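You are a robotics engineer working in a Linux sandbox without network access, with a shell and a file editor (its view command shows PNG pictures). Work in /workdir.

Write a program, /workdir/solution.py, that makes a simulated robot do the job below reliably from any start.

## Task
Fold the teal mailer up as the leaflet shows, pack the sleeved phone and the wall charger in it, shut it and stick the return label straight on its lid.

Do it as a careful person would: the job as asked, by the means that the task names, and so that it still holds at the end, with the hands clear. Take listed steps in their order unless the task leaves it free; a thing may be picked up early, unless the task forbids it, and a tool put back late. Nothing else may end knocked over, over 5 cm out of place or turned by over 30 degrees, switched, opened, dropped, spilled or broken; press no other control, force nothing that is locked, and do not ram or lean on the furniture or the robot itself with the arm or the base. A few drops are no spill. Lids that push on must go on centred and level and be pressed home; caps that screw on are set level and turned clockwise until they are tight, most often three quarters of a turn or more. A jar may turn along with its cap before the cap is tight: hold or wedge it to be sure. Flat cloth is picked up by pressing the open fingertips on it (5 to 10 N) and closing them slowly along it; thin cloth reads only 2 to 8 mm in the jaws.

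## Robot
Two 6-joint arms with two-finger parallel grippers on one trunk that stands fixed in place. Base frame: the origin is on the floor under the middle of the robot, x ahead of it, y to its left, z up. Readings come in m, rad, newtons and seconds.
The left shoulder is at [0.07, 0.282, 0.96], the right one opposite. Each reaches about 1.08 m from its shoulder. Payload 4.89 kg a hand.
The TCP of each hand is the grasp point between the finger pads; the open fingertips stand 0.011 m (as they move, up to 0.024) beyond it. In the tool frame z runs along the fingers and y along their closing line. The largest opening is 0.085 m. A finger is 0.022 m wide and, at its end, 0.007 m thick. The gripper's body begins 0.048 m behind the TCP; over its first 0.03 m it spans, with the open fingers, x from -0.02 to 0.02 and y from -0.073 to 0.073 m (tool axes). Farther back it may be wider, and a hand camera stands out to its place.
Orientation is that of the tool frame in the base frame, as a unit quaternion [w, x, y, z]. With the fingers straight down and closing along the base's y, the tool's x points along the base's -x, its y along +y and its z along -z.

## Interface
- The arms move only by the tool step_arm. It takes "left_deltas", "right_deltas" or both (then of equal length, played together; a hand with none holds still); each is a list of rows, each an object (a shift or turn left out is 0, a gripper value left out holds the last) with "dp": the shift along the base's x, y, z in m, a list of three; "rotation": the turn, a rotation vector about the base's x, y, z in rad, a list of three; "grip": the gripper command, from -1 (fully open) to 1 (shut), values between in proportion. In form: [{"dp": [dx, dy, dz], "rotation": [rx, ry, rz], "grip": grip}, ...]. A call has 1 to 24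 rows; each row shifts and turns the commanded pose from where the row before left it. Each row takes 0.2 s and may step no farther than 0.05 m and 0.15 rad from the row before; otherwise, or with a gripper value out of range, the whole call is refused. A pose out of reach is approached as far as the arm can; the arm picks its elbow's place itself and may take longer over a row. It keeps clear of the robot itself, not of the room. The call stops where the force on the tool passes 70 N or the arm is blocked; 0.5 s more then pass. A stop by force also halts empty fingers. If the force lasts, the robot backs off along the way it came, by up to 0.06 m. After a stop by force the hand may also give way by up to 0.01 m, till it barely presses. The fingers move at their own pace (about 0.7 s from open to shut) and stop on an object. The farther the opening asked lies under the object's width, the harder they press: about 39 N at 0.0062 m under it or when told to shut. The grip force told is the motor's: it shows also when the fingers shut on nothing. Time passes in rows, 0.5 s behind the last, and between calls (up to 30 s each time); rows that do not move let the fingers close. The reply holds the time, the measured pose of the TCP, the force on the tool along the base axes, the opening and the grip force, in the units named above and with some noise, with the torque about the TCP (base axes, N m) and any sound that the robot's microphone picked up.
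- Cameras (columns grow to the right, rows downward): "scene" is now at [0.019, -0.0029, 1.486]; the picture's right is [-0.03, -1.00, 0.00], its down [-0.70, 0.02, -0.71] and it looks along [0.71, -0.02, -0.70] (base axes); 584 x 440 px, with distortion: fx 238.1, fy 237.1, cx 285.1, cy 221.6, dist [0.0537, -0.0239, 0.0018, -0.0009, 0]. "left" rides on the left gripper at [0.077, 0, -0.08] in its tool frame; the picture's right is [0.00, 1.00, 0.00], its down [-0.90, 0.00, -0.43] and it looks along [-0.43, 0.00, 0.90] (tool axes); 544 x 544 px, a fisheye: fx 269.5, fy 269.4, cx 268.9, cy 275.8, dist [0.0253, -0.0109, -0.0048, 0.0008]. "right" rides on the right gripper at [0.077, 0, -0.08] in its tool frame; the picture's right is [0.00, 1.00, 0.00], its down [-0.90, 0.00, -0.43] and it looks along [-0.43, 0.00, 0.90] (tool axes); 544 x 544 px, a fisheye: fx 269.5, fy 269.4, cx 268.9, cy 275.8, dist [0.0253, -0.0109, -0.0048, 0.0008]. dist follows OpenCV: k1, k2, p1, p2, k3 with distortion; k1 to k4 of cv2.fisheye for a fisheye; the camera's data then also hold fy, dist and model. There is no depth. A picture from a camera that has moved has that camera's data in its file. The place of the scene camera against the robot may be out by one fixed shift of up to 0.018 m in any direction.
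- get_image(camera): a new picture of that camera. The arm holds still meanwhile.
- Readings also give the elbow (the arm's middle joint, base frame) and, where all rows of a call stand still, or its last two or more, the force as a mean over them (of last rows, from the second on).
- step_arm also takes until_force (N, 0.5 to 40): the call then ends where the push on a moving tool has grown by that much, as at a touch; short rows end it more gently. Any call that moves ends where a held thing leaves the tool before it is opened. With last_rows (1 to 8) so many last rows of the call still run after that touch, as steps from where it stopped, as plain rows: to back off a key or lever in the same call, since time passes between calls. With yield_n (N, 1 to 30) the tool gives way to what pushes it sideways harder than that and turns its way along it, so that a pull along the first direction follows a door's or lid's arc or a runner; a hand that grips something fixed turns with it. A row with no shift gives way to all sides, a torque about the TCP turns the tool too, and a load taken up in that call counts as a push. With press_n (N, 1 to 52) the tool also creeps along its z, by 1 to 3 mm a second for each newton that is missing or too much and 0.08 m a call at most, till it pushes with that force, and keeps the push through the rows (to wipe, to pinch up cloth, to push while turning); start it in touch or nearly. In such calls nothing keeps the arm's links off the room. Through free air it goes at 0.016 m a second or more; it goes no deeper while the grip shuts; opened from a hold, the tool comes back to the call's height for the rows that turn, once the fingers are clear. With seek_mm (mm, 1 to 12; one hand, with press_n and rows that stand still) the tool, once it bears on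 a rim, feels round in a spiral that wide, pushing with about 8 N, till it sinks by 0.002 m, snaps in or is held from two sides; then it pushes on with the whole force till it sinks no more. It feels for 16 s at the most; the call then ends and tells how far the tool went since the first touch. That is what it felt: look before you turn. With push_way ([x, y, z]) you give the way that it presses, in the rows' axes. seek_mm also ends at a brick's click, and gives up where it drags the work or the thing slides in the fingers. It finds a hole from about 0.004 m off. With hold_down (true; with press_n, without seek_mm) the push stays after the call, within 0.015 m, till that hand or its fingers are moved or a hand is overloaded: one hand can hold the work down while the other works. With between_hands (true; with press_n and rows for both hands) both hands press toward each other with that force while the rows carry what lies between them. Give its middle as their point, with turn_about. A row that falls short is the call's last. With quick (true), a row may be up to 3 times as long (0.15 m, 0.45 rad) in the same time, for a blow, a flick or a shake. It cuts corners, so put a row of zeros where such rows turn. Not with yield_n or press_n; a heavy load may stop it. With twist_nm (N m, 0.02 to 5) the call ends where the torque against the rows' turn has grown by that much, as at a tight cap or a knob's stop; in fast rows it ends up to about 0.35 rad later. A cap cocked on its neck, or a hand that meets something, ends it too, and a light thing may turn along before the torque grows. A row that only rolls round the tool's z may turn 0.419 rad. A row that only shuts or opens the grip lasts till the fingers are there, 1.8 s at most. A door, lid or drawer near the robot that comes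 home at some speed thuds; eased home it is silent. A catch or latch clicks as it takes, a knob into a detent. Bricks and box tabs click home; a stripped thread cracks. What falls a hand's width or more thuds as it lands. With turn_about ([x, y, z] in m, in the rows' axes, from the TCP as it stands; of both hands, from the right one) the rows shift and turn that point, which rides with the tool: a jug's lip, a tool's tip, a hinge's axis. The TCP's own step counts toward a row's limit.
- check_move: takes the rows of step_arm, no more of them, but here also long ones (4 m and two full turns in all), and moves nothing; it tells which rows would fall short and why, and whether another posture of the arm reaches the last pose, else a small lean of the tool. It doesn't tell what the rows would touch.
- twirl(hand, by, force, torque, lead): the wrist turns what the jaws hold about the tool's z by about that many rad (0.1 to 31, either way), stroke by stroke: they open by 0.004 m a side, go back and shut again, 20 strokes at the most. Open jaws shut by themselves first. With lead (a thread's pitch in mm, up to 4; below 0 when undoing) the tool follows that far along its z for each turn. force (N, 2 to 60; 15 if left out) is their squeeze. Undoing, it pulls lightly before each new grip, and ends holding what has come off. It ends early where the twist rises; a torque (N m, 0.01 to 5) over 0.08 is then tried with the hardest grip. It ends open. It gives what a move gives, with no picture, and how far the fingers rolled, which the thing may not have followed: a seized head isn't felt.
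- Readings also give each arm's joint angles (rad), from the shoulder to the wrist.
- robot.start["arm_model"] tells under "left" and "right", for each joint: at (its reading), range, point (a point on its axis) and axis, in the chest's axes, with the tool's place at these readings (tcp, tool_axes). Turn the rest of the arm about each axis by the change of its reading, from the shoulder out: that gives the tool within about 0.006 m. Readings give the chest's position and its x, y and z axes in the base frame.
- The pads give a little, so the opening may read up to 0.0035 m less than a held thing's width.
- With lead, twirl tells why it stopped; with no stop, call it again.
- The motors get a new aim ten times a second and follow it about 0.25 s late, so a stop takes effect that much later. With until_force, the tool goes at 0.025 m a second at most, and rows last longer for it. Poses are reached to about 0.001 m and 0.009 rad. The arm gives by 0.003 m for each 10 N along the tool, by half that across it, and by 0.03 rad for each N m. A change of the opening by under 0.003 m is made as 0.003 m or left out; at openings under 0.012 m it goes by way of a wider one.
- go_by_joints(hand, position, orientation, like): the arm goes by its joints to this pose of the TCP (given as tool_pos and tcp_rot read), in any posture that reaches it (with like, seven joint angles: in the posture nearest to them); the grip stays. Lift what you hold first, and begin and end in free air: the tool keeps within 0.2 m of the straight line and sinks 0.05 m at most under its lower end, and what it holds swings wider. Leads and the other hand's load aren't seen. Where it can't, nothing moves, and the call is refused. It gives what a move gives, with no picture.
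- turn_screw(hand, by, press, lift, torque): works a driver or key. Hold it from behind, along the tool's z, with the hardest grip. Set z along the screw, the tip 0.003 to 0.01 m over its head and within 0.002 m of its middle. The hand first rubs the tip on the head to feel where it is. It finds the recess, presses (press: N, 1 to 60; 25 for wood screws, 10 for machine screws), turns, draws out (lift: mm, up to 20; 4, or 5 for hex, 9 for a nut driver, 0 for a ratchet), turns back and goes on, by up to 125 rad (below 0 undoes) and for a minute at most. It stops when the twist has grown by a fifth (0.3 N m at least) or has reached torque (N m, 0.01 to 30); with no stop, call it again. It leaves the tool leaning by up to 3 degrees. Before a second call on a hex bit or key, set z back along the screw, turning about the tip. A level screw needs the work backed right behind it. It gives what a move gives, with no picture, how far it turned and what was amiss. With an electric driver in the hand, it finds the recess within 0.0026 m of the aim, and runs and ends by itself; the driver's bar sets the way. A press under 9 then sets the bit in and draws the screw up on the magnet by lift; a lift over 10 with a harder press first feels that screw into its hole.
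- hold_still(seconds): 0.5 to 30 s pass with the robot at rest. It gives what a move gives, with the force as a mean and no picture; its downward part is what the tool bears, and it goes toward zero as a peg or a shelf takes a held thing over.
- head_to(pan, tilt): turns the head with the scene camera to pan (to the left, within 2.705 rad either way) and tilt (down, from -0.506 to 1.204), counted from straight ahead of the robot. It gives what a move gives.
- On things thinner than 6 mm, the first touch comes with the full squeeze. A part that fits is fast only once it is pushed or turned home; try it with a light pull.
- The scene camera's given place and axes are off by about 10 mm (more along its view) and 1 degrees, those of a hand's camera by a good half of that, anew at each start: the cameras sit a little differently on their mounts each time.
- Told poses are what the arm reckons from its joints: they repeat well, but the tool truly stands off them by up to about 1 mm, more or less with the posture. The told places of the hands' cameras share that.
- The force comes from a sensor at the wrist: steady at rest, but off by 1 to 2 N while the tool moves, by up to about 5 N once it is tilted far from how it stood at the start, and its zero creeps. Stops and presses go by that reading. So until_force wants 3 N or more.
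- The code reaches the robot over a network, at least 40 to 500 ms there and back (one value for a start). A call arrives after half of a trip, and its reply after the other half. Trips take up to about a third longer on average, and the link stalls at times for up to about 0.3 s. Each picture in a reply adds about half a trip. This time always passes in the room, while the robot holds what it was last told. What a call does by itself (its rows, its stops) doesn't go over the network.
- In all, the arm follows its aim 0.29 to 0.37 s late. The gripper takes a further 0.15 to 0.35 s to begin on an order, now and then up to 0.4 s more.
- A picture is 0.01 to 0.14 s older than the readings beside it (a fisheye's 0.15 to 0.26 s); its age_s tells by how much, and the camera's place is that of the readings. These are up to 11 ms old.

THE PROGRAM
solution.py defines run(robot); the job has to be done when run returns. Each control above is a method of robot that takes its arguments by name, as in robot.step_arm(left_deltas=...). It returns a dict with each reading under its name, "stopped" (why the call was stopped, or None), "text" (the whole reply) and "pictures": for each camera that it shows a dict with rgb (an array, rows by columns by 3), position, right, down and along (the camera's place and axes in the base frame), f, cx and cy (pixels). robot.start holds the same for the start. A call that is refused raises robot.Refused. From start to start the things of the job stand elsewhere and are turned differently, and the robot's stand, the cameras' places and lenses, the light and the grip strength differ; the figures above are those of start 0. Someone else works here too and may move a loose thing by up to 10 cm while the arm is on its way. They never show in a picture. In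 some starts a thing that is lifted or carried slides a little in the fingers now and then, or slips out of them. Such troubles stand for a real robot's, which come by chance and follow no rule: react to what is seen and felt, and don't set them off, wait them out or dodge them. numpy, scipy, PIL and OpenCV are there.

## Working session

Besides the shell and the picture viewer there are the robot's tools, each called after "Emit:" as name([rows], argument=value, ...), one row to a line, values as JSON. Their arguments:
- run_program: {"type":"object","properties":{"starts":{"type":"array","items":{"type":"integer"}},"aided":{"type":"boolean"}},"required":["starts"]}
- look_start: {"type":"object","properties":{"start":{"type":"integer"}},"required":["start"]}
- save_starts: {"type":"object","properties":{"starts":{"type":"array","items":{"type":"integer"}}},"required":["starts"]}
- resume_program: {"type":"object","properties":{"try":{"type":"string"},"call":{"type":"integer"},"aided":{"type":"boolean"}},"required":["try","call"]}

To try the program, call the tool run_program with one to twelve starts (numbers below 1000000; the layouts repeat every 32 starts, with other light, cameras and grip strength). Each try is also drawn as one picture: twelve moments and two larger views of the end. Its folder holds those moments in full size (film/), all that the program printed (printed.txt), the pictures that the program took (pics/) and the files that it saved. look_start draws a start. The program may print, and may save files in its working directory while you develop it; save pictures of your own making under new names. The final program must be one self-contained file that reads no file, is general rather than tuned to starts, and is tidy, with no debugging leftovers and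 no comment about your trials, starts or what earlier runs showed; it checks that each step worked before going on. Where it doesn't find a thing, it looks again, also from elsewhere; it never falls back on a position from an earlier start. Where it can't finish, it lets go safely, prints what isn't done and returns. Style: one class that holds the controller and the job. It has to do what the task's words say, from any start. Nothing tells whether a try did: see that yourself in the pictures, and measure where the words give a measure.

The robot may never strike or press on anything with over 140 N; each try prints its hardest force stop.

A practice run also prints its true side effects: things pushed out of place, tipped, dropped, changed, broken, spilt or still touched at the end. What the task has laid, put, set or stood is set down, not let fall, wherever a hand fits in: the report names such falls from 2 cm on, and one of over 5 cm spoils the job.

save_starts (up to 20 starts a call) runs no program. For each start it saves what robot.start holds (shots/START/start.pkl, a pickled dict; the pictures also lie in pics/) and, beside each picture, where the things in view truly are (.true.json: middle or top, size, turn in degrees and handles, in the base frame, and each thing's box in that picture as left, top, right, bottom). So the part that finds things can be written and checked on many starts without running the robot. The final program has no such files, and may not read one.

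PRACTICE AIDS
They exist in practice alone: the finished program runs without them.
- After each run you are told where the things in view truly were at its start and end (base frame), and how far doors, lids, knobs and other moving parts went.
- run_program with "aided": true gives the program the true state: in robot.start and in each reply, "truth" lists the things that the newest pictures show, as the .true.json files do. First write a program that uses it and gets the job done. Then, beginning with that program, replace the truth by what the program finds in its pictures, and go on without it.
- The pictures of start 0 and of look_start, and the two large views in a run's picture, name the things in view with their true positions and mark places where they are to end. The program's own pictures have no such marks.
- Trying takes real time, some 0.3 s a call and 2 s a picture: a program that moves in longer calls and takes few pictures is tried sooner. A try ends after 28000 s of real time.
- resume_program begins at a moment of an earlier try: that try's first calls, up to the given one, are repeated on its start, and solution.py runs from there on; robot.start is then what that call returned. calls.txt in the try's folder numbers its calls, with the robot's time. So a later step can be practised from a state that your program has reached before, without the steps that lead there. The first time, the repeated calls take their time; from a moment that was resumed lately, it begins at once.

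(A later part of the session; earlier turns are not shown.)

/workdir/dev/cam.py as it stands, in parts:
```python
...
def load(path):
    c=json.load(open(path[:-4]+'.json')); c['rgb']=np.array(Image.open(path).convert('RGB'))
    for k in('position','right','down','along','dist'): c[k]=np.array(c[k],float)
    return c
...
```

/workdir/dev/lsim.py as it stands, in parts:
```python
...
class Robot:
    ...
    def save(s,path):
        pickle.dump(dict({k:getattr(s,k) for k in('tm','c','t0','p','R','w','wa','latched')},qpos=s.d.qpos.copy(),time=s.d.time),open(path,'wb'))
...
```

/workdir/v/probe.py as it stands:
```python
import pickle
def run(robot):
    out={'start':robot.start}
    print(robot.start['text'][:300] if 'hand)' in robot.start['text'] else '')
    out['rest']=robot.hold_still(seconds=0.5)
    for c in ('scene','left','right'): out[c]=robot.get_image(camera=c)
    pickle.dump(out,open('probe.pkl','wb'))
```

```bash
cd /workdir; cat src/f_pack.py src/g_label.py
```

```text
    # ------------------------------------------------------------------ packing

    def mailer_parts(self):
        """The tray and, while it is open, the lid, as things in the way."""
        parts = [([0, 0, 62], [180, 110, 62])] + [([0, 85, 200], [162, 90, 200])] * int(self.lid_angle() > 30)
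        return [Thing(self.world(top), self.pose()[2], np.array(size, float)) for top, size in parts]

    def others(self, name):
        return ([thing for other, thing in self.things.items() if other != name]
                + (self.mailer_parts() if self.angles else []))

    def margin(self, ways, name):
        """How much room the left hand has at these waypoints, or how much reach is left if that is less."""
        points = np.array([hand_points(way) for way in ways])
        x, _, z = points.reshape(-1, 3).T
        room = min(*(distance_to_thing(thing, points.reshape(-1, 3)) for thing in self.others(name)),
                   points[:, 12:, 2].min() - TABLE, (self.table_front + DEPTH + 0.3 * (z - TABLE) - x).min())
        angles, stretch = zip(*(posture('left', way.tip - overhang(way.gap) * way.rot[:, 2], way.rot) for way in ways))
        return min(room - 5, 600 * (0.985 - max(stretch)), 150 - np.abs(angles)[:, 3].max())

    def plan_grip(self, name, thing):
        """The grip across a thing with the most room and the least lean: its margin, its waypoint and its heading."""
        plans, width, phone = [], thing.size[1], name == 'phone'
        for heading in (thing.yaw, thing.yaw + 180):
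            ahead = turn(Z, heading)[:, 0]
            for lean, spare in grid((14, 22, 30) if phone else (0, 12, 24, 32), (24, 14)):
                tip = np.array([*thing.top[:2], TABLE + 4 + 11 * sin(lean)]) - 42 * phone * ahead
                rot, gap = tool(sin(lean) * ahead - cos(lean) * Z, -ahead), width + spare
                way = Way(tip - (overhang(width) - overhang(gap)) * rot[:, 2], rot, gap)
                margin = self.margin([way._replace(tip=way.tip + rise * Z) for rise in (0, 20, 40)], name)
                roll = posture('left', way.tip, rot)[0][3]
                plans.append((min(margin, 8) + 0.15 * spare - 0.05 * lean - 0.01 * abs(roll), margin, way, heading))
        return max(plans, key=lambda plan: plan[0])[1:]

    def plan_slide(self, name):
        """The shortest slide by a fingertip that brings a thing to where it can be gripped, if there is one."""
        thing, others = self.things[name], self.others(name)

        def room(shift):
            return min(distance_to_thing(other, lifted(footprint(thing) + shift[:2], TABLE)) for other in others)

        shifts = grid(np.arange(-200, 61, 20), np.arange(-140, 141, 20), [0])
        for shift in shifts[np.argsort(np.linalg.norm(shifts, axis=1))][1:]:
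            x, y, _ = thing.top + shift - [self.table_front, self.table_right, 0]
            if not (70 < x < DEPTH - 60 and 150 < y < 680) \
                    or min(room(t * shift) for t in span(0, 1, 0.15)) < min(10, room(0 * shift) - 1) \
                    or self.plan_grip(name, thing._replace(top=thing.top + shift))[0] < 12:
                continue
            for lean, heading, roll in grid((15, 30, 42, 52), (0, -35, 35), (0, 50, -50, 90, -90, 130, -130)):
                rot = turn(Z, heading) @ turn(Y, -lean) @ turn(Z, roll) @ tool(-Z, -X)
                tip = thing.top + (11 * abs(rot[2, 0]) + 7.3 * abs(rot[2, 1])) * Z
                if self.margin([Way(tip + t * shift, rot, SHUT) for t in (0, 0.3, 0.6, 1)], name) > 4:
                    return Way(tip, rot, SHUT), shift
        return None

    def slide(self, way, shift):
        """The left hand's fingertips come down on a thing and drag it along."""
        self.go('left', [way._replace(tip=way.tip + 70 * Z - 30 * way.rot[:, 2]), Way(way.tip + 15 * Z)])
        if self.go('left', [Way(way.tip - 6 * Z)], touch=4):
            self.go('left', [Way(self.measured('left').tip - 4 * Z)])
            self.say('on it')
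            goal = self.measured('left').tip + shift
            for _ in range(3):          # the arm gives under the friction
                self.go('left', [Way(self.aim['left'].tip + (goal - self.measured('left').tip) * [1, 1, 0])], 60)
            self.say('slid')
        self.go('left', self.lift_off('left'))

    def hover(self, name, way):
        """The left hand looks at a thing from close by; tells whether it is still where it was."""
        before = self.things[name]
        self.go('left', [way])
        seen = self.spot(name, self.look('left'), before)
        if not (seen and same_place(before, seen)):
            self.refind(name)
            seen = self.things[name]
            if not same_place(before, seen):
                return False
            self.go('left', [way])
        self.things[name] = seen._replace(top=(before.top + seen.top) / 2)
        return True

    def approach(self, name):
        """Brings the left hand over a thing, following it if it has been moved; gives the grip and its heading."""
        slides = 0
        for _ in range(8):
            thing = self.things[name]
            margin, way, _ = self.plan_grip(name, thing)
            self.say('grip %s margin %.0f lean %.0f gap %.0f' % (name, margin, np.degrees(np.arccos(-way.rot[2, 2])), way.gap))
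            slide = margin < 0 and slides < 3 and self.plan_slide(name)
            if slide:
                slides += 1
                self.slide(*slide)
                self.things[name] = thing._replace(top=thing.top + slide[1])
                self.refind(name)
            elif self.hover(name, way._replace(tip=way.tip + 55 * Z - 65 * way.rot[:, 2])):
                return self.plan_grip(name, self.things[name])[1:]
        raise RuntimeError(f'the {name} does not keep its place')

    def still_held(self):
        return self.carrying is not None and self.gap('left') > self.things[self.carrying[0]].size[1] - 7

    def put_back(self):
        """Sets the carried thing down where it was taken from."""
        taken, (x, y, z) = self.carrying[1], self.local(self.aim['left'].tip)
        out = [self.at([x, self.lane(), 105]), self.at([-215, self.lane(), 118])] * int(x > -195 and y < 40)
        self.go('left', [self.at([x, y, max(z, 60)])] + out
                + [Way(taken.tip + 100 * Z, taken.rot), Way(taken.tip + 20 * Z)], 150)
        self.go('left', [Way(taken.tip)], touch=4)

    def lane(self):
        """The y along which the open hand passes in front of the standing wings."""
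        return -30 - 0.9 * np.clip(112 - self.lid_angle(), 0, 20)

    def carry(self, path, speed):
        """Moves the left hand, and makes sure that it still holds what it has picked up."""
        self.go('left', path, speed)
        if not self.still_held():
            raise RuntimeError(f'the {self.carrying[0]} has slipped out of the fingers')

    def is_packed(self, name, sure=False):
        """Looks whether a thing lies in the tray, and slides the phone to the middle, where the wings pass its ends."""
        top = CARD + LOOKS['phone'][0].size[2]
        floor = TABLE + (CARD if name == 'phone' else top)
        for _ in range(3):
            views = self.stand_clear(left=self.at(*viewing([0, 0, 20], [0.08, 0.38, -1], -Y, 295)[:3]))[:1]
            x, y, _ = self.origin
            pose, found = max((search_thing(views, look, (x - 30, x + 31, y - 50, y + 51), floor=floor)
                               for look in LOOKS[name]), key=lambda result: result[1])
            self.saw(name, found, views, pose)
            sure = sure or found > 0.4
            x, y, _ = self.local([*whole_phone(pose, views, floor, teal)[:2], TABLE])
            if name != 'phone' or found < 0.4 or abs(x) < 3:
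                break
            self.say('off centre %.1f' % x)
            self.hold('right', self.hold_rim)
            self.slide(self.touching([x / 2, y - 5, top], Z, tool([0.1, 0.22, -1], -Y), gap=SHUT),
                       self.axes @ [-x, 0, 0])
        if sure:
            del self.things[name]
        return sure

    def pack(self, name):
        """The left hand lays the phone on the floor of the tray, or the charger on the phone."""
        if name in self.find_things(*self.things, needed=name):
            return name in self.picked and self.is_packed(name, self.picked[name])
        way, heading = self.approach(name)
        thing = self.things[name]
        width = thing.size[1]
        self.go('left', [way._replace(tip=way.tip + 45 * Z), Way(way.tip + (thing.size[2] + 6) * Z)], 150)
        if self.go('left', [way], touch=6):
            raise RuntimeError(f'something is in the way of the fingers at the {name}')
        self.say('at ' + name)
        if abs(self.grip('left', width - 10) - width) > 6:
            raise RuntimeError(f'the fingers did not get hold of the {name}')
        self.say('gripped')
        self.carrying, self.picked[name] = (name, self.aim['left']), False
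        grasp, foot = self.aim['left'].tip, np.array([*thing.top[:2], TABLE])
        self.carry([Way(grasp + 20 * Z, speed=80), Way(grasp + 85 * Z - 15 * way.rot[:, 2])], 200)
        self.say('lifted')
        x, y, _ = self.local(self.aim['left'].tip)
        if name == 'phone':
            # The hand cannot follow it down between the walls: the far end is set on the floor first.
            lie = turn(Y, 14)
            place = np.array([62.0, 1.0, CARD]) - lie @ [63, 0, 0]
        else:
            lie, place = turn(Z, 90), np.array([0.0, 4.0, CARD + LOOKS['phone'][0].size[2]])
        change = self.axes @ lie @ turn(Z, -heading)
        self.carry([self.at([min(x, -225), y, 100]), self.at([-225, 25, 110]),
                    self.at([-200, self.lane(), 118])._replace(rot=change @ way.rot)], 200)
        self.say('beside')
        self.find_mailer(cameras=['right'])
        tip = self.world(place) + change @ (grasp - foot)
        self.carry([Way(tip + self.axes @ [0, self.lane(), 85]), Way(tip + self.axes @ [0, -6, 55]),
                    Way(tip + 36 * Z)], 200)
        self.say('over the floor')
        self.go('left', [Way(tip - 3 * Z)], touch=4)
        self.say('down')
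        if self.aim['left'].tip[2] > tip[2] + 20:
            raise RuntimeError(f'the {name} does not go down into the tray')
        self.picked[name], self.carrying, tip = self.still_held(), None, self.aim['left'].tip
        self.grip('left', width + 5)
        self.say('let go')
        self.go('left', [Way(tip + 25 * Z, speed=80), Way(tip + self.axes @ [0, -10, 55]),
                         Way(tip + self.axes @ [0, self.lane(), 100]),
                         Way(tip + self.axes @ [-60, self.lane(), 150])])
        return self.is_packed(name)

    # ------------------------------------------------------------------ shutting the lid

    def lower_lid(self):
        """A finger of the right hand gets behind the lid and creases it forward."""
        def on_back(lid, length=76.0, off=0.0):
            pitch, normal = np.interp(lid, [60, 120], [50, 30]), np.array([0, sin(lid), cos(lid)])
            point = self.on_lid(lid, 48, length) + (CARD / 2 + off) * normal
            return self.touching(point, normal, tool([-cos(pitch), 0, -sin(pitch)], -Y), gap=SHUT)

        self.hold('left', self.hold_rim)
        lid = self.lid_angle()
        start = on_back(lid, off=28)
        self.go('right', [start._replace(tip=start.tip + self.axes @ [130, -30, 70]),
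                          Way(start.tip + self.axes @ [70, 0, 20]), start])
        self.say('behind')
        self.go('right', [on_back(a) for a in span(lid + 5, 22, 10)] + [Way(wait=1.5)], 90)
        self.say('lid down')
        self.go('right', [on_back(a) for a in span(22, 72, 20)]
                + [Way(on_back(72).tip + self.axes @ [90, 10, 50])], 150)
        self.angles['flap'] = min(self.angles['flap'], 60.0)
        self.step_back({'lid': 34.0})
        return self.lid_angle() < 70

    def shut_lid(self):
        """One finger holds the lid down while the other steers the flap in; then the lid is pressed home."""
        def jaws(rear, front):
            across = rear - front
            return self.at((rear + front) / 2, tool([0, across[2], -across[1]], X), np.linalg.norm(across))

        def lid_spot(lid):
            return self.on_lid(lid, 0, 76) + CARD / 2 * np.array([0, sin(lid), cos(lid)])

        def astride(lid, flap):
            way = lid - flap
            return jaws(lid_spot(lid), self.on_lid(lid, 0, 101) + 35 * np.array([0, -cos(way), sin(way)])
                        + CARD / 2 * np.array([0, sin(way), cos(way)]))

        def pressing(lid):
            return jaws(lid_spot(lid), lid_spot(lid) + [0, -54, -12])

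        self.hold('left', self.hold_rim)
        above = astride(50, 57)
        self.go('right', [Way(above.tip + 50 * Z + 25 * self.axes[:, 1], self.axes @ tool(-Z, X), above.gap),
                          Way(above.tip + 25 * Z + 20 * self.axes[:, 1]), astride(44, 66)._replace(speed=70)])
        self.say('astride')
        self.go('right', [astride(a, f)
                          for a, f in ((42, 80), (40, 95), (37, 108), (33, 120), (27, 120), (22, 118))], 40)
        self.say('entered')
        self.go('right', [jaws(lid_spot(21), lid_spot(21) + [0, -38, -18]), pressing(20)]
                + [pressing(a) for a in span(20, -6, 4)] + [Way(wait=2.0)], 40)
        self.say('shut')
        blocked = self.local(self.measured('right').tip)[2] > 57
        self.go('right', [Way(self.aim['right'].tip + 25 * Z, speed=50), Way(self.aim['right'].tip + 90 * Z)])
        self.angles['flap'] = 80.0
        self.stand_clear({'lid': 90.0}, right=self.at([195, 40, 65], tool([-cos(35), 0, -sin(35)], -Y), SHUT))
        if blocked or self.lid_angle() > 7:
            return False
        self.angles.update(back=90.0, lid=91.0, flap=88.0)
        return True

    # ------------------------------------------------------------------ the label

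    def take_label(self):
        """The left hand pinches the end of the label that overhangs its block, and peels it off."""
        def pinch(y, z, pitch=31, **rest):
            ahead = turn(Z, self.things['label'].yaw)[:, 1]
            rot = tool(cos(pitch) * ahead - sin(pitch) * Z, np.cross(Z, ahead))
            return Way(self.things['label'].top + y * ahead + z * Z, rot, **rest)

        self.refind('label')
        if not any(self.hover('label', pinch(-85, 62, 36, gap=32)) for _ in range(4)):
            raise RuntimeError('the label does not keep its place')
        self.go('left', [pinch(-62, 6), pinch(-30, 2, speed=60)])
        self.say('at label')
        self.go('left', [pinch(-30, 6, gap=16, speed=20)])
        self.grip('left', 0)
        self.say('pinched')
        self.go('left', [pinch(-25, 22), pinch(-21, 37), pinch(-21, 70)], 30)
        self.say('peeled')

    def lay_label(self):
        """The left hand lays the label on the lid, and lets go of it once the right one has pinned its far end."""
        shift = np.zeros(3)

        def pinch(y, z, pitch=30, **rest):
            about = turn(Z, -shift[2])
            return self.at(LABEL + about @ [-shift[0], y - shift[1], z],
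                           about @ tool([0, cos(pitch), -sin(pitch)], -X), **rest)

        if self.aim['left'].gap > 0:        # else the fingers still pinch it
            self.take_label()
        self.move({'left': [pinch(-22, 70, speed=150)],
                   'right': [self.at(*viewing(LABEL + 50 * Z, [-0.6, -0.1, -0.8], X, 240)[:3])]})
        axes = self.axes
        views = self.find_mailer(cameras=['right'])
        seen, found = fit_held_label(views, self.measured('left').tip, axes)
        self.saw('held label', found, views, seen)
        if found < 0.3:
            self.grip('left', 32)
            return False
        shift = (seen - np.clip(seen, -1.5, 1.5)) * (found > 0.5)
        self.go('left', [pinch(-22, 45, speed=80), pinch(-27, 25), pinch(-30, 9, 28)], 30)
        self.say('laid')
        self.go('right', [self.at(LABEL + [30, 35, 90], tool([-0.25, -0.1, -1], X)), self.at(LABEL + [0, 28, 12])])
        self.go('right', [self.at(LABEL + [0, 28, -3]), Way(wait=0.4)], 30)
        self.say('pinned')
        self.go('left', [pinch(-27, 15, 28, gap=14)._replace(wait=0.8)], 15)
        self.go('left', [pinch(-42, 14, 28), pinch(-58, 13, 28), pinch(-90, 50, speed=100)], 25)
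        self.say('out')
        self.move({'left': [self.aside('left')], 'right': [self.at(LABEL + [0, 28, 25], speed=60)]})
        return True

    def press_label(self):
        """The right hand presses the label on all over, and both hands look whether it sits straight."""
        def dab(y, z, **rest):
            return self.at(LABEL + [0, y, z], tool(-Z, -Y), 30.0, **rest)

        self.go('right', [dab(28, 25)])
        for y in (28, 0, -28):
            self.go('right', [dab(y, 15), dab(y, 4), dab(y, -6 + y / 20, speed=25), Way(wait=0.8)], 80)
            self.say('dab')
            self.go('right', [dab(y, 15)], 80)
        self.go('right', [dab(-28, 80)])
        views = self.stand_clear()
        x, y, z = self.world(LABEL)
        look = LOOKS['label'][0]
        pose, found = search_thing(views, look, (x - 30, x + 31, y - 30, y + 31), floor=z + 2 - look.size[2])
        self.saw('label', found, views, pose)
        return found > 0.5 and abs(sin(pose[2] - self.pose()[2])) < sin(10) and self.lid_angle() < 7

    # ------------------------------------------------------------------ the job

    def persist(self, what, step, *args):
        """Repeats a step till it tells that it has worked, six times at the most."""
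        for _ in range(6):
            self.say('--- ' + what)
            try:
                if step(*args):
                    return True
                print(f'The check after trying to {what} has failed.')
            except (RuntimeError, self.robot.Refused) as trouble:
                print(f'While trying to {what}: {trouble}')
                self.retreat()
        return False

    def steps(self):
        return [('find the blank', self.survey),
                ('find the phone, the label and the charger', lambda: not self.find_things(*LOOKS)),
                ('fold the back wall up', self.fold_back_wall),
                ('fold the front wall up', self.fold_front_wall),
                ('fold the left ears in', self.fold_ears, 'left'),
                ('fold the right ears in', self.fold_ears, 'right'),
                ('raise the right wall', self.raise_side_wall, 'right'),
                ('stand the walls upright', self.stand_walls_up),
                ('lock the right wall', self.lock_side_wall, 'right'),
                ('raise the left wall', self.raise_side_wall, 'left'),
                ('lock the left wall', self.lock_side_wall, 'left'),
                ('fold the left wing', self.fold_wing, 'left'),
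                ('fold the right wing', self.fold_wing, 'right'),
                ('fold the tuck flap', self.fold_flap),
                ('draw the mailer onto the table', self.draw_in),
                ('pack the phone', self.pack, 'phone'),
                ('pack the charger', self.pack, 'charger'),
                ('lower the lid', self.lower_lid),
                ('shut the lid', self.shut_lid),
                ('lay the label on the lid', self.lay_label),
                ('press the label on straight', self.press_label)]

    def run(self):
        steps = self.steps()
        while steps and self.persist(*steps[0]):
            del steps[0]
        if steps:
            self.retreat()
            print('Not done:', '; '.join(step[0] for step in steps))
        else:
            print('The mailer is folded, packed, shut and labelled.')
```

```bash
cd /workdir; ls runs/050_start81; cp v/probe.py solution.py; sed -n 100,135p runs/048_start56/calls.txt | tr '\n' ';'
```

```text
calls.txt
film
film.png
pics
printed.txt
probe.pkl
solution.py
100 213.0 s step_arm;101 217.8 s step_arm;102 222.8 s step_arm;103 225.2 s step_arm;104 228.2 s step_arm;105 229.7 s hold_still;106 229.9 s get_image;107 234.9 s step_arm;108 239.2 s step_arm;109 240.9 s step_arm;110 243.4 s step_arm;111 244.8 s hold_still;112 245.1 s get_image;113 249.8 s step_arm;114 254.1 s step_arm;115 255.9 s step_arm;116 258.3 s step_arm;117 259.9 s hold_still;118 260.0 s get_image;119 264.8 s step_arm;120 269.1 s step_arm;121 270.9 s step_arm;122 273.3 s step_arm;123 274.8 s hold_still;124 275.0 s get_image;125 279.8 s step_arm;126 284.1 s step_arm;127 285.9 s step_arm;128 288.4 s step_arm;129 289.8 s hold_still;130 290.1 s get_image;131 295.1 s step_arm;132 299.2 s step_arm;133 301.7 s step_arm;134 303.3 s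 step_arm;135 306.0 s step_arm;
```

Emit:
resume_program(try="048_start81", call=185, aided=true)

```text
start 81: the program ran to its end; ended at 404 s after 4 calls; force stops 0; side effects: rp box is still touched; rp box lid is still touched; rp box flap is still touched; picture: runs/051_start81/film.png
truly, at the start (base frame, m): teal mailer middle [0.789, -0.213, 0.741], turned 145.0 degrees; sleeved phone middle [0.687, 0.127, 0.748], turned 61.0 degrees; teal mailer inside top [0.787, -0.216, 0.743], turned 145.0 degrees; wall charger middle [0.64, 0.006, 0.751], turned 12.0 degrees; return label middle [0.902, 0.062, 0.793], turned -84.0 degrees; orange silicone pad middle [0.657, 0.323, 0.753], turned -90.0 degrees; pressure plate middle [0.745, 0.323, 0.755], turned -90.0 degrees; brass thumb nut middle [0.667, 0.424, 0.748], turned -90.0 degrees; grey press parts mat middle [0.761, 0.323, 0.745], turned -90.0 degrees; teal mailer right lid wing middle [0.616, -0.289, 0.741], turned to 0.0 degrees (shut 90.0, open 0.0); teal mailer right back ear middle [0.655, -0.216, 0.741], turned to 0.0 degrees (shut 90.0, open 0.0); red clamp bar middle [0.825, 0.323, 0.755], turned -90.0 degrees; teal mailer right inner wall middle [0.641, -0.108, 0.741], turned to 0.0 degrees (shut 90.0, open 0.0); brass thumb nut middle [0.667, 0.478, 0.748], turned -90.0 degrees; teal mailer right wall top middle [0.667, -0.126, 0.741], turned to 0.0 degrees (shut 90.0, open 0.0); teal mailer right outer wall middle [0.693, -0.145, 0.741], turned to -0.0 degrees (shut 90.0, open 0.0)
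truly, at the end (base frame, m): teal mailer middle [0.599, -0.27, 0.741], turned -91.0 degrees; teal mailer inside top [0.603, -0.27, 0.743], turned -91.0 degrees; wall charger middle [0.64, 0.006, 0.751], turned 12.0 degrees; return label middle [0.902, 0.062, 0.793], turned -84.0 degrees; teal mailer tuck flap middle [0.709, -0.273, 0.879], turned to 102.5 degrees (shut 90.0, open 0.0); teal mailer left inner wall middle [0.601, -0.189, 0.771], turned to 86.2 degrees (shut 90.0, open 0.0); teal mailer front wall middle [0.546, -0.269, 0.77], turned to 89.5 degrees (shut 90.0, open 0.0); teal mailer right lid wing middle [0.675, -0.347, 0.848], turned to 95.8 degrees (shut 90.0, open 0.0); teal mailer back wall middle [0.651, -0.271, 0.771], turned to 91.4 degrees (shut 90.0, open 0.0); teal mailer left outer wall middle [0.601, -0.182, 0.771], turned to 89.5 degrees (shut 90.0, open 0.0); teal mailer lid middle [0.69, -0.272, 0.832], turned to -52.3 degrees (shut 90.0, open 0.0); teal mailer left front ear middle [0.571, -0.185, 0.769], turned to 89.5 degrees (shut 90.0, open 0.0); teal mailer left wall top middle [0.601, -0.185, 0.799], turned to 93.1 degrees (shut 90.0, open 0.0); teal mailer right inner wall middle [0.597, -0.352, 0.771], turned to 85.8 degrees (shut 90.0, open 0.0); teal mailer right outer wall middle [0.597, -0.359, 0.771], turned to 89.5 degrees (shut 90.0, open 0.0); teal mailer right wall top middle [0.597, -0.356, 0.799], turned to 93.5 degrees (shut 90.0, open 0.0)
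truly, parts that move: teal mailer right lid wing turns from 90 (shut) to 0 (open) degrees: 0 at the start, 0 to 95.8 on the way, 95.8 at the end; teal mailer right back ear turns from 90 (shut) to 0 (open) degrees: 0 at the start, 0 to 0 on the way, 0 at the end; teal mailer right inner wall turns from 90 (shut) to 0 (open) degrees: 0 at the start, 0 to 85.8 on the way, 85.8 at the end; teal mailer right wall top turns from 90 (shut) to 0 (open) degrees: 0 at the start, 0 to 93.5 on the way, 93.5 at the end; teal mailer right outer wall turns from 90 (shut) to 0 (open) degrees: -0 at the start, -0 to 89.5 on the way, 89.5 at the end; teal mailer tuck flap turns from 90 (shut) to 0 (open) degrees: 80.8 at the start, 80.8 to 102.5 on the way, 102.5 at the end; teal mailer left inner wall turns from 90 (shut) to 0 (open) degrees: 86.2 at the start, 86.2 to 86.2 on the way, 86.2 at the end; teal mailer front wall turns from 90 (shut) to 0 (open) degrees: 89.5 at the start, 89.5 to 89.5 on the way, 89.5 at the end
```

```bash
cd /workdir; cp v/final_v9.py solution.py; python3 - <<'E'
import pickle,numpy as np
from PIL import Image
for r in ('050_start81','051_start81'):
    d=pickle.load(open(f'runs/{r}/probe.pkl','rb'))
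    for k in ('start','rest'):
        s=d[k]; print(r,k,s.get('stopped'))
        for h in ('left','right'): print('  ',h,s[h+'_tool_pos'],s[h+'_contact_force'],s[h+'_moment'],s[h+'_opening'])
ims=[]
for c in ('scene','left','right'):
    p=d[c]['pictures'][c]['rgb']; ims.append(Image.fromarray(p).resize((int(p.shape[1]*544/p.shape[0]),544)))
W=sum(i.width for i in ims); m=Image.new('RGB',(W,544)); x=0
for i in ims: m.paste(i,(x,0)); x+=i.width
m.save('v/a.png')
E
```

```text
050_start81 start stopped in row 9 (right hand): the held thing left the tool; the commanded pose is now the measured one
   left [0.5965, -0.2453, 0.7702] [-0.4, 1.2, 3.8] [-0.07, 0.09, -0.05] 0.0
   right [0.7045, -0.3106, 0.8947] [0.4, 2.4, 2.3] [-0.09, 0.25, -0.15] 0.0032
050_start81 rest None
   left [0.5965, -0.2452, 0.7699] [0.8, 0.2, 2.7] [-0.07, 0.03, -0.03] 0.0
   right [0.7052, -0.3109, 0.8951] [2.0, 1.7, 3.7] [-0.07, 0.19, -0.12] 0.016
051_start81 start None
   left [0.5966, -0.2453, 0.7694] [-1.9, 2.8, 27.1] [0.04, 0.09, -0.05] 0.0
   right [0.708, -0.3112, 0.8791] [17.2, 2.6, 18.0] [-0.15, -0.17, -0.24] 0.0032
051_start81 rest None
   left [0.5966, -0.2453, 0.7694] [-2.1, 2.9, 26.8] [0.01, 0.08, -0.04] 0.0
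   right [0.708, -0.3112, 0.8791] [17.0, 2.5, 17.9] [-0.16, -0.16, -0.26] 0.0032
```

View /workdir/v/a.png

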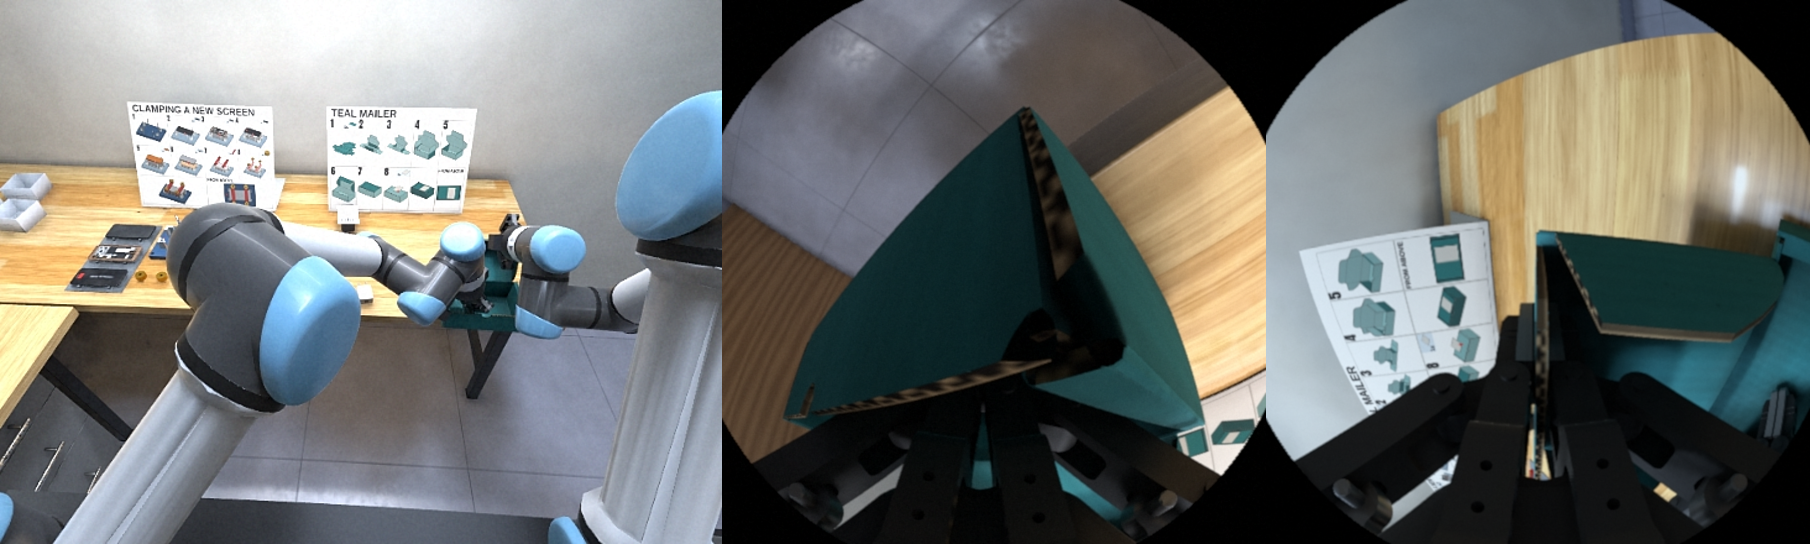

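```bash
cd /workdir; cp v/probe.py solution.py
```

```text
(no output)
```

Emit:
resume_program(try="048_start81", call=186)

```text
start 81: the program ran to its end; ended at 406 s after 4 calls; force stops 1, the hardest at 70 N; side effects: rp box is still touched; picture: runs/052_start81/film.png
truly, at the start (base frame, m): teal mailer middle [0.789, -0.213, 0.741], turned 145.0 degrees; sleeved phone middle [0.687, 0.127, 0.748], turned 61.0 degrees; teal mailer inside top [0.787, -0.216, 0.743], turned 145.0 degrees; wall charger middle [0.64, 0.006, 0.751], turned 12.0 degrees; return label middle [0.902, 0.062, 0.793], turned -84.0 degrees; orange silicone pad middle [0.657, 0.323, 0.753], turned -90.0 degrees; pressure plate middle [0.745, 0.323, 0.755], turned -90.0 degrees; brass thumb nut middle [0.667, 0.424, 0.748], turned -90.0 degrees; grey press parts mat middle [0.761, 0.323, 0.745], turned -90.0 degrees; teal mailer right lid wing middle [0.616, -0.289, 0.741], turned to 0.0 degrees (shut 90.0, open 0.0); teal mailer right back ear middle [0.655, -0.216, 0.741], turned to 0.0 degrees (shut 90.0, open 0.0); red clamp bar middle [0.825, 0.323, 0.755], turned -90.0 degrees; teal mailer right inner wall middle [0.641, -0.108, 0.741], turned to 0.0 degrees (shut 90.0, open 0.0); brass thumb nut middle [0.667, 0.478, 0.748], turned -90.0 degrees; teal mailer right wall top middle [0.667, -0.126, 0.741], turned to 0.0 degrees (shut 90.0, open 0.0); teal mailer right outer wall middle [0.693, -0.145, 0.741], turned to -0.0 degrees (shut 90.0, open 0.0)
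truly, at the end (base frame, m): teal mailer middle [0.6, -0.27, 0.741], turned -90.0 degrees; sleeved phone middle [0.687, 0.127, 0.748], turned 61.0 degrees; teal mailer inside top [0.604, -0.27, 0.743], turned -90.0 degrees; wall charger middle [0.64, 0.006, 0.751], turned 12.0 degrees; return label middle [0.902, 0.062, 0.793], turned -84.0 degrees; teal mailer tuck flap middle [0.684, -0.271, 0.916], turned to 46.5 degrees (shut 90.0, open 0.0); teal mailer left inner wall middle [0.601, -0.189, 0.771], turned to 86.3 degrees (shut 90.0, open 0.0); teal mailer front wall middle [0.548, -0.27, 0.77], turned to 89.5 degrees (shut 90.0, open 0.0); teal mailer back wall middle [0.653, -0.271, 0.771], turned to 89.1 degrees (shut 90.0, open 0.0); teal mailer left outer wall middle [0.601, -0.182, 0.771], turned to 89.5 degrees (shut 90.0, open 0.0); teal mailer left front ear middle [0.571, -0.185, 0.769], turned to 89.4 degrees (shut 90.0, open 0.0); teal mailer left wall top middle [0.601, -0.185, 0.799], turned to 93.0 degrees (shut 90.0, open 0.0); teal mailer left back ear middle [0.631, -0.185, 0.769], turned to 89.4 degrees (shut 90.0, open 0.0); teal mailer right lid wing middle [0.654, -0.346, 0.855], turned to 95.8 degrees (shut 90.0, open 0.0); teal mailer lid middle [0.674, -0.271, 0.846], turned to -22.5 degrees (shut 90.0, open 0.0); teal mailer right inner wall middle [0.6, -0.352, 0.771], turned to 85.9 degrees (shut 90.0, open 0.0)
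truly, parts that move: teal mailer right lid wing turns from 90 (shut) to 0 (open) degrees: 0 at the start, 0 to 95.8 on the way, 95.8 at the end; teal mailer right back ear turns from 90 (shut) to 0 (open) degrees: 0 at the start, 0 to 0 on the way, 0 at the end; teal mailer right inner wall turns from 90 (shut) to 0 (open) degrees: 0 at the start, 0 to 85.9 on the way, 85.9 at the end; teal mailer right wall top turns from 90 (shut) to 0 (open) degrees: 0 at the start, 0 to 0 on the way, 0 at the end; teal mailer right outer wall turns from 90 (shut) to 0 (open) degrees: -0 at the start, -0 to 89.5 on the way, 89.5 at the end; teal mailer tuck flap turns from 90 (shut) to 0 (open) degrees: 80.8 at the start, 46.5 to 102.4 on the way, 46.5 at the end; teal mailer left inner wall turns from 90 (shut) to 0 (open) degrees: 86.2 at the start, 86.2 to 86.3 on the way, 86.3 at the end; teal mailer front wall turns from 90 (shut) to 0 (open) degrees: 89.5 at the start, 89.5 to 89.5 on the way, 89.5 at the end
clock: 404.4
left_tool_pos: [0.5972, -0.2452, 0.7699]
left_tcp_rot: [0.173, 0.38, 0.904, -0.088]
left_contact_force: [0.5, 0.6, 2.3]
left_moment: [-0.04, -0.02, -0.03]
left_opening: 0.0
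left_finger_force: 26.4
left_joint angles: [0.717, 0.972, 0.0, 1.267, 2.627, 1.513, -0.068]
left_elbow: [0.3199, 0
```

```bash
cd /workdir; cp v/final_v9.py solution.py; python3 - <<'E'
import pickle,numpy as np
from PIL import Image
for r in ('051_start81','052_start81'):
    d=pickle.load(open(f'runs/{r}/probe.pkl','rb'))
    for k in ('start',):
        s=d[k]; print(r,k,s.get('stopped'))
        for h in ('left','right'): print('  ',h,s[h+'_tool_pos'],s[h+'_tcp_rot'],s[h+'_contact_force'],s[h+'_moment'],s[h+'_opening'],s[h+'_joint angles'],s[h+'_elbow'])
print(d['start']['text'])
ims=[]
for c in ('scene','left','right'):
    p=d[c]['pictures'][c]['rgb']; ims.append(Image.fromarray(p).resize((int(p.shape[1]*544/p.shape[0]),544)))
W=sum(i.width for i in ims); m=Image.new('RGB',(W,544)); x=0
for i in ims: m.paste(i,(x,0)); x+=i.width
m.save('v/a.png')
E
ls runs/052_start81/film
```

```text
051_start81 start None
   left [0.5966, -0.2453, 0.7694] [0.171, 0.382, 0.904, -0.088] [-1.9, 2.8, 27.1] [0.04, 0.09, -0.05] 0.0 [0.717, 0.974, 0.0, 1.264, 2.62, 1.511, -0.07] [0.3198, 0.1841, 1.199]
   right [0.708, -0.3112, 0.8791] [0.305, -0.632, 0.642, -0.31] [17.2, 2.6, 18.0] [-0.15, -0.17, -0.24] 0.0032 [-0.049, 0.593, 0.0, 2.147, 3.637, 1.545, -1.592] [0.298, -0.4251, 1.3121]
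052_start81 start stopped in row 5 (left hand): the force on the tool passed its limit at 70 N (the readings are from after the stop); the commanded pose is now the measured one
   left [0.5972, -0.2452, 0.7699] [0.173, 0.38, 0.904, -0.088] [0.5, 0.6, 2.3] [-0.04, -0.02, -0.03] 0.0 [0.717, 0.972, 0.0, 1.267, 2.627, 1.513, -0.068] [0.3199, 0.1839, 1.1989]
   right [0.6863, -0.3104, 0.9213] [0.141, -0.688, 0.697, -0.142] [1.1, 1.0, 0.5] [-0.1, 0.2, -0.05] 0.024 [-0.045, 0.332, 0.0, 1.955, 2.691, 1.557, -1.599] [0.1989, -0.4189, 1.3621]
clock: 404.4
left_tool_pos: [0.5972, -0.2452, 0.7699]
left_tcp_rot: [0.173, 0.38, 0.904, -0.088]
left_contact_force: [0.5, 0.6, 2.3]
left_moment: [-0.04, -0.02, -0.03]
left_opening: 0.0
left_finger_force: 26.4
left_joint angles: [0.717, 0.972, 0.0, 1.267, 2.627, 1.513, -0.068]
left_elbow: [0.3199, 0.1839, 1.1989]
right_tool_pos: [0.6863, -0.3104, 0.9213]
right_tcp_rot: [0.141, -0.688, 0.697, -0.142]
right_contact_force: [1.1, 1.0, 0.5]
right_moment: [-0.1, 0.2, -0.05]
right_opening: 0.024
right_finger_force: 0.1
right_joint angles: [-0.045, 0.332, 0.0, 1.955, 2.691, 1.557, -1.599]
right_elbow: [0.1989, -0.4189, 1.3621]
right joints allow a turn about the tool's z of: [4.538, -1.396]
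chest position: [-0.0001, -0.0001, 0.9602]
chest axes: [[1.0, -0.0001, 0.0002], [0.0001, 1.0, -0.0001], [-0.0001, 0.0001, 1.0]]
head pan, tilt: [0.047, 0.815]
stops so far: 1, the hardest at 70 N
stopped in row 5 (left hand): the force on the tool passed its limit at 70 N (the readings are from after the stop); the commanded pose is now the measured one
00_398s.png
01_398s.png
02_398s.png
03_406s.png
04_406s.png
05_406s.png
06_406s.png
07_406s.png
08_406s.png
09_406s.png
10_406s.png
11_406s.png
```

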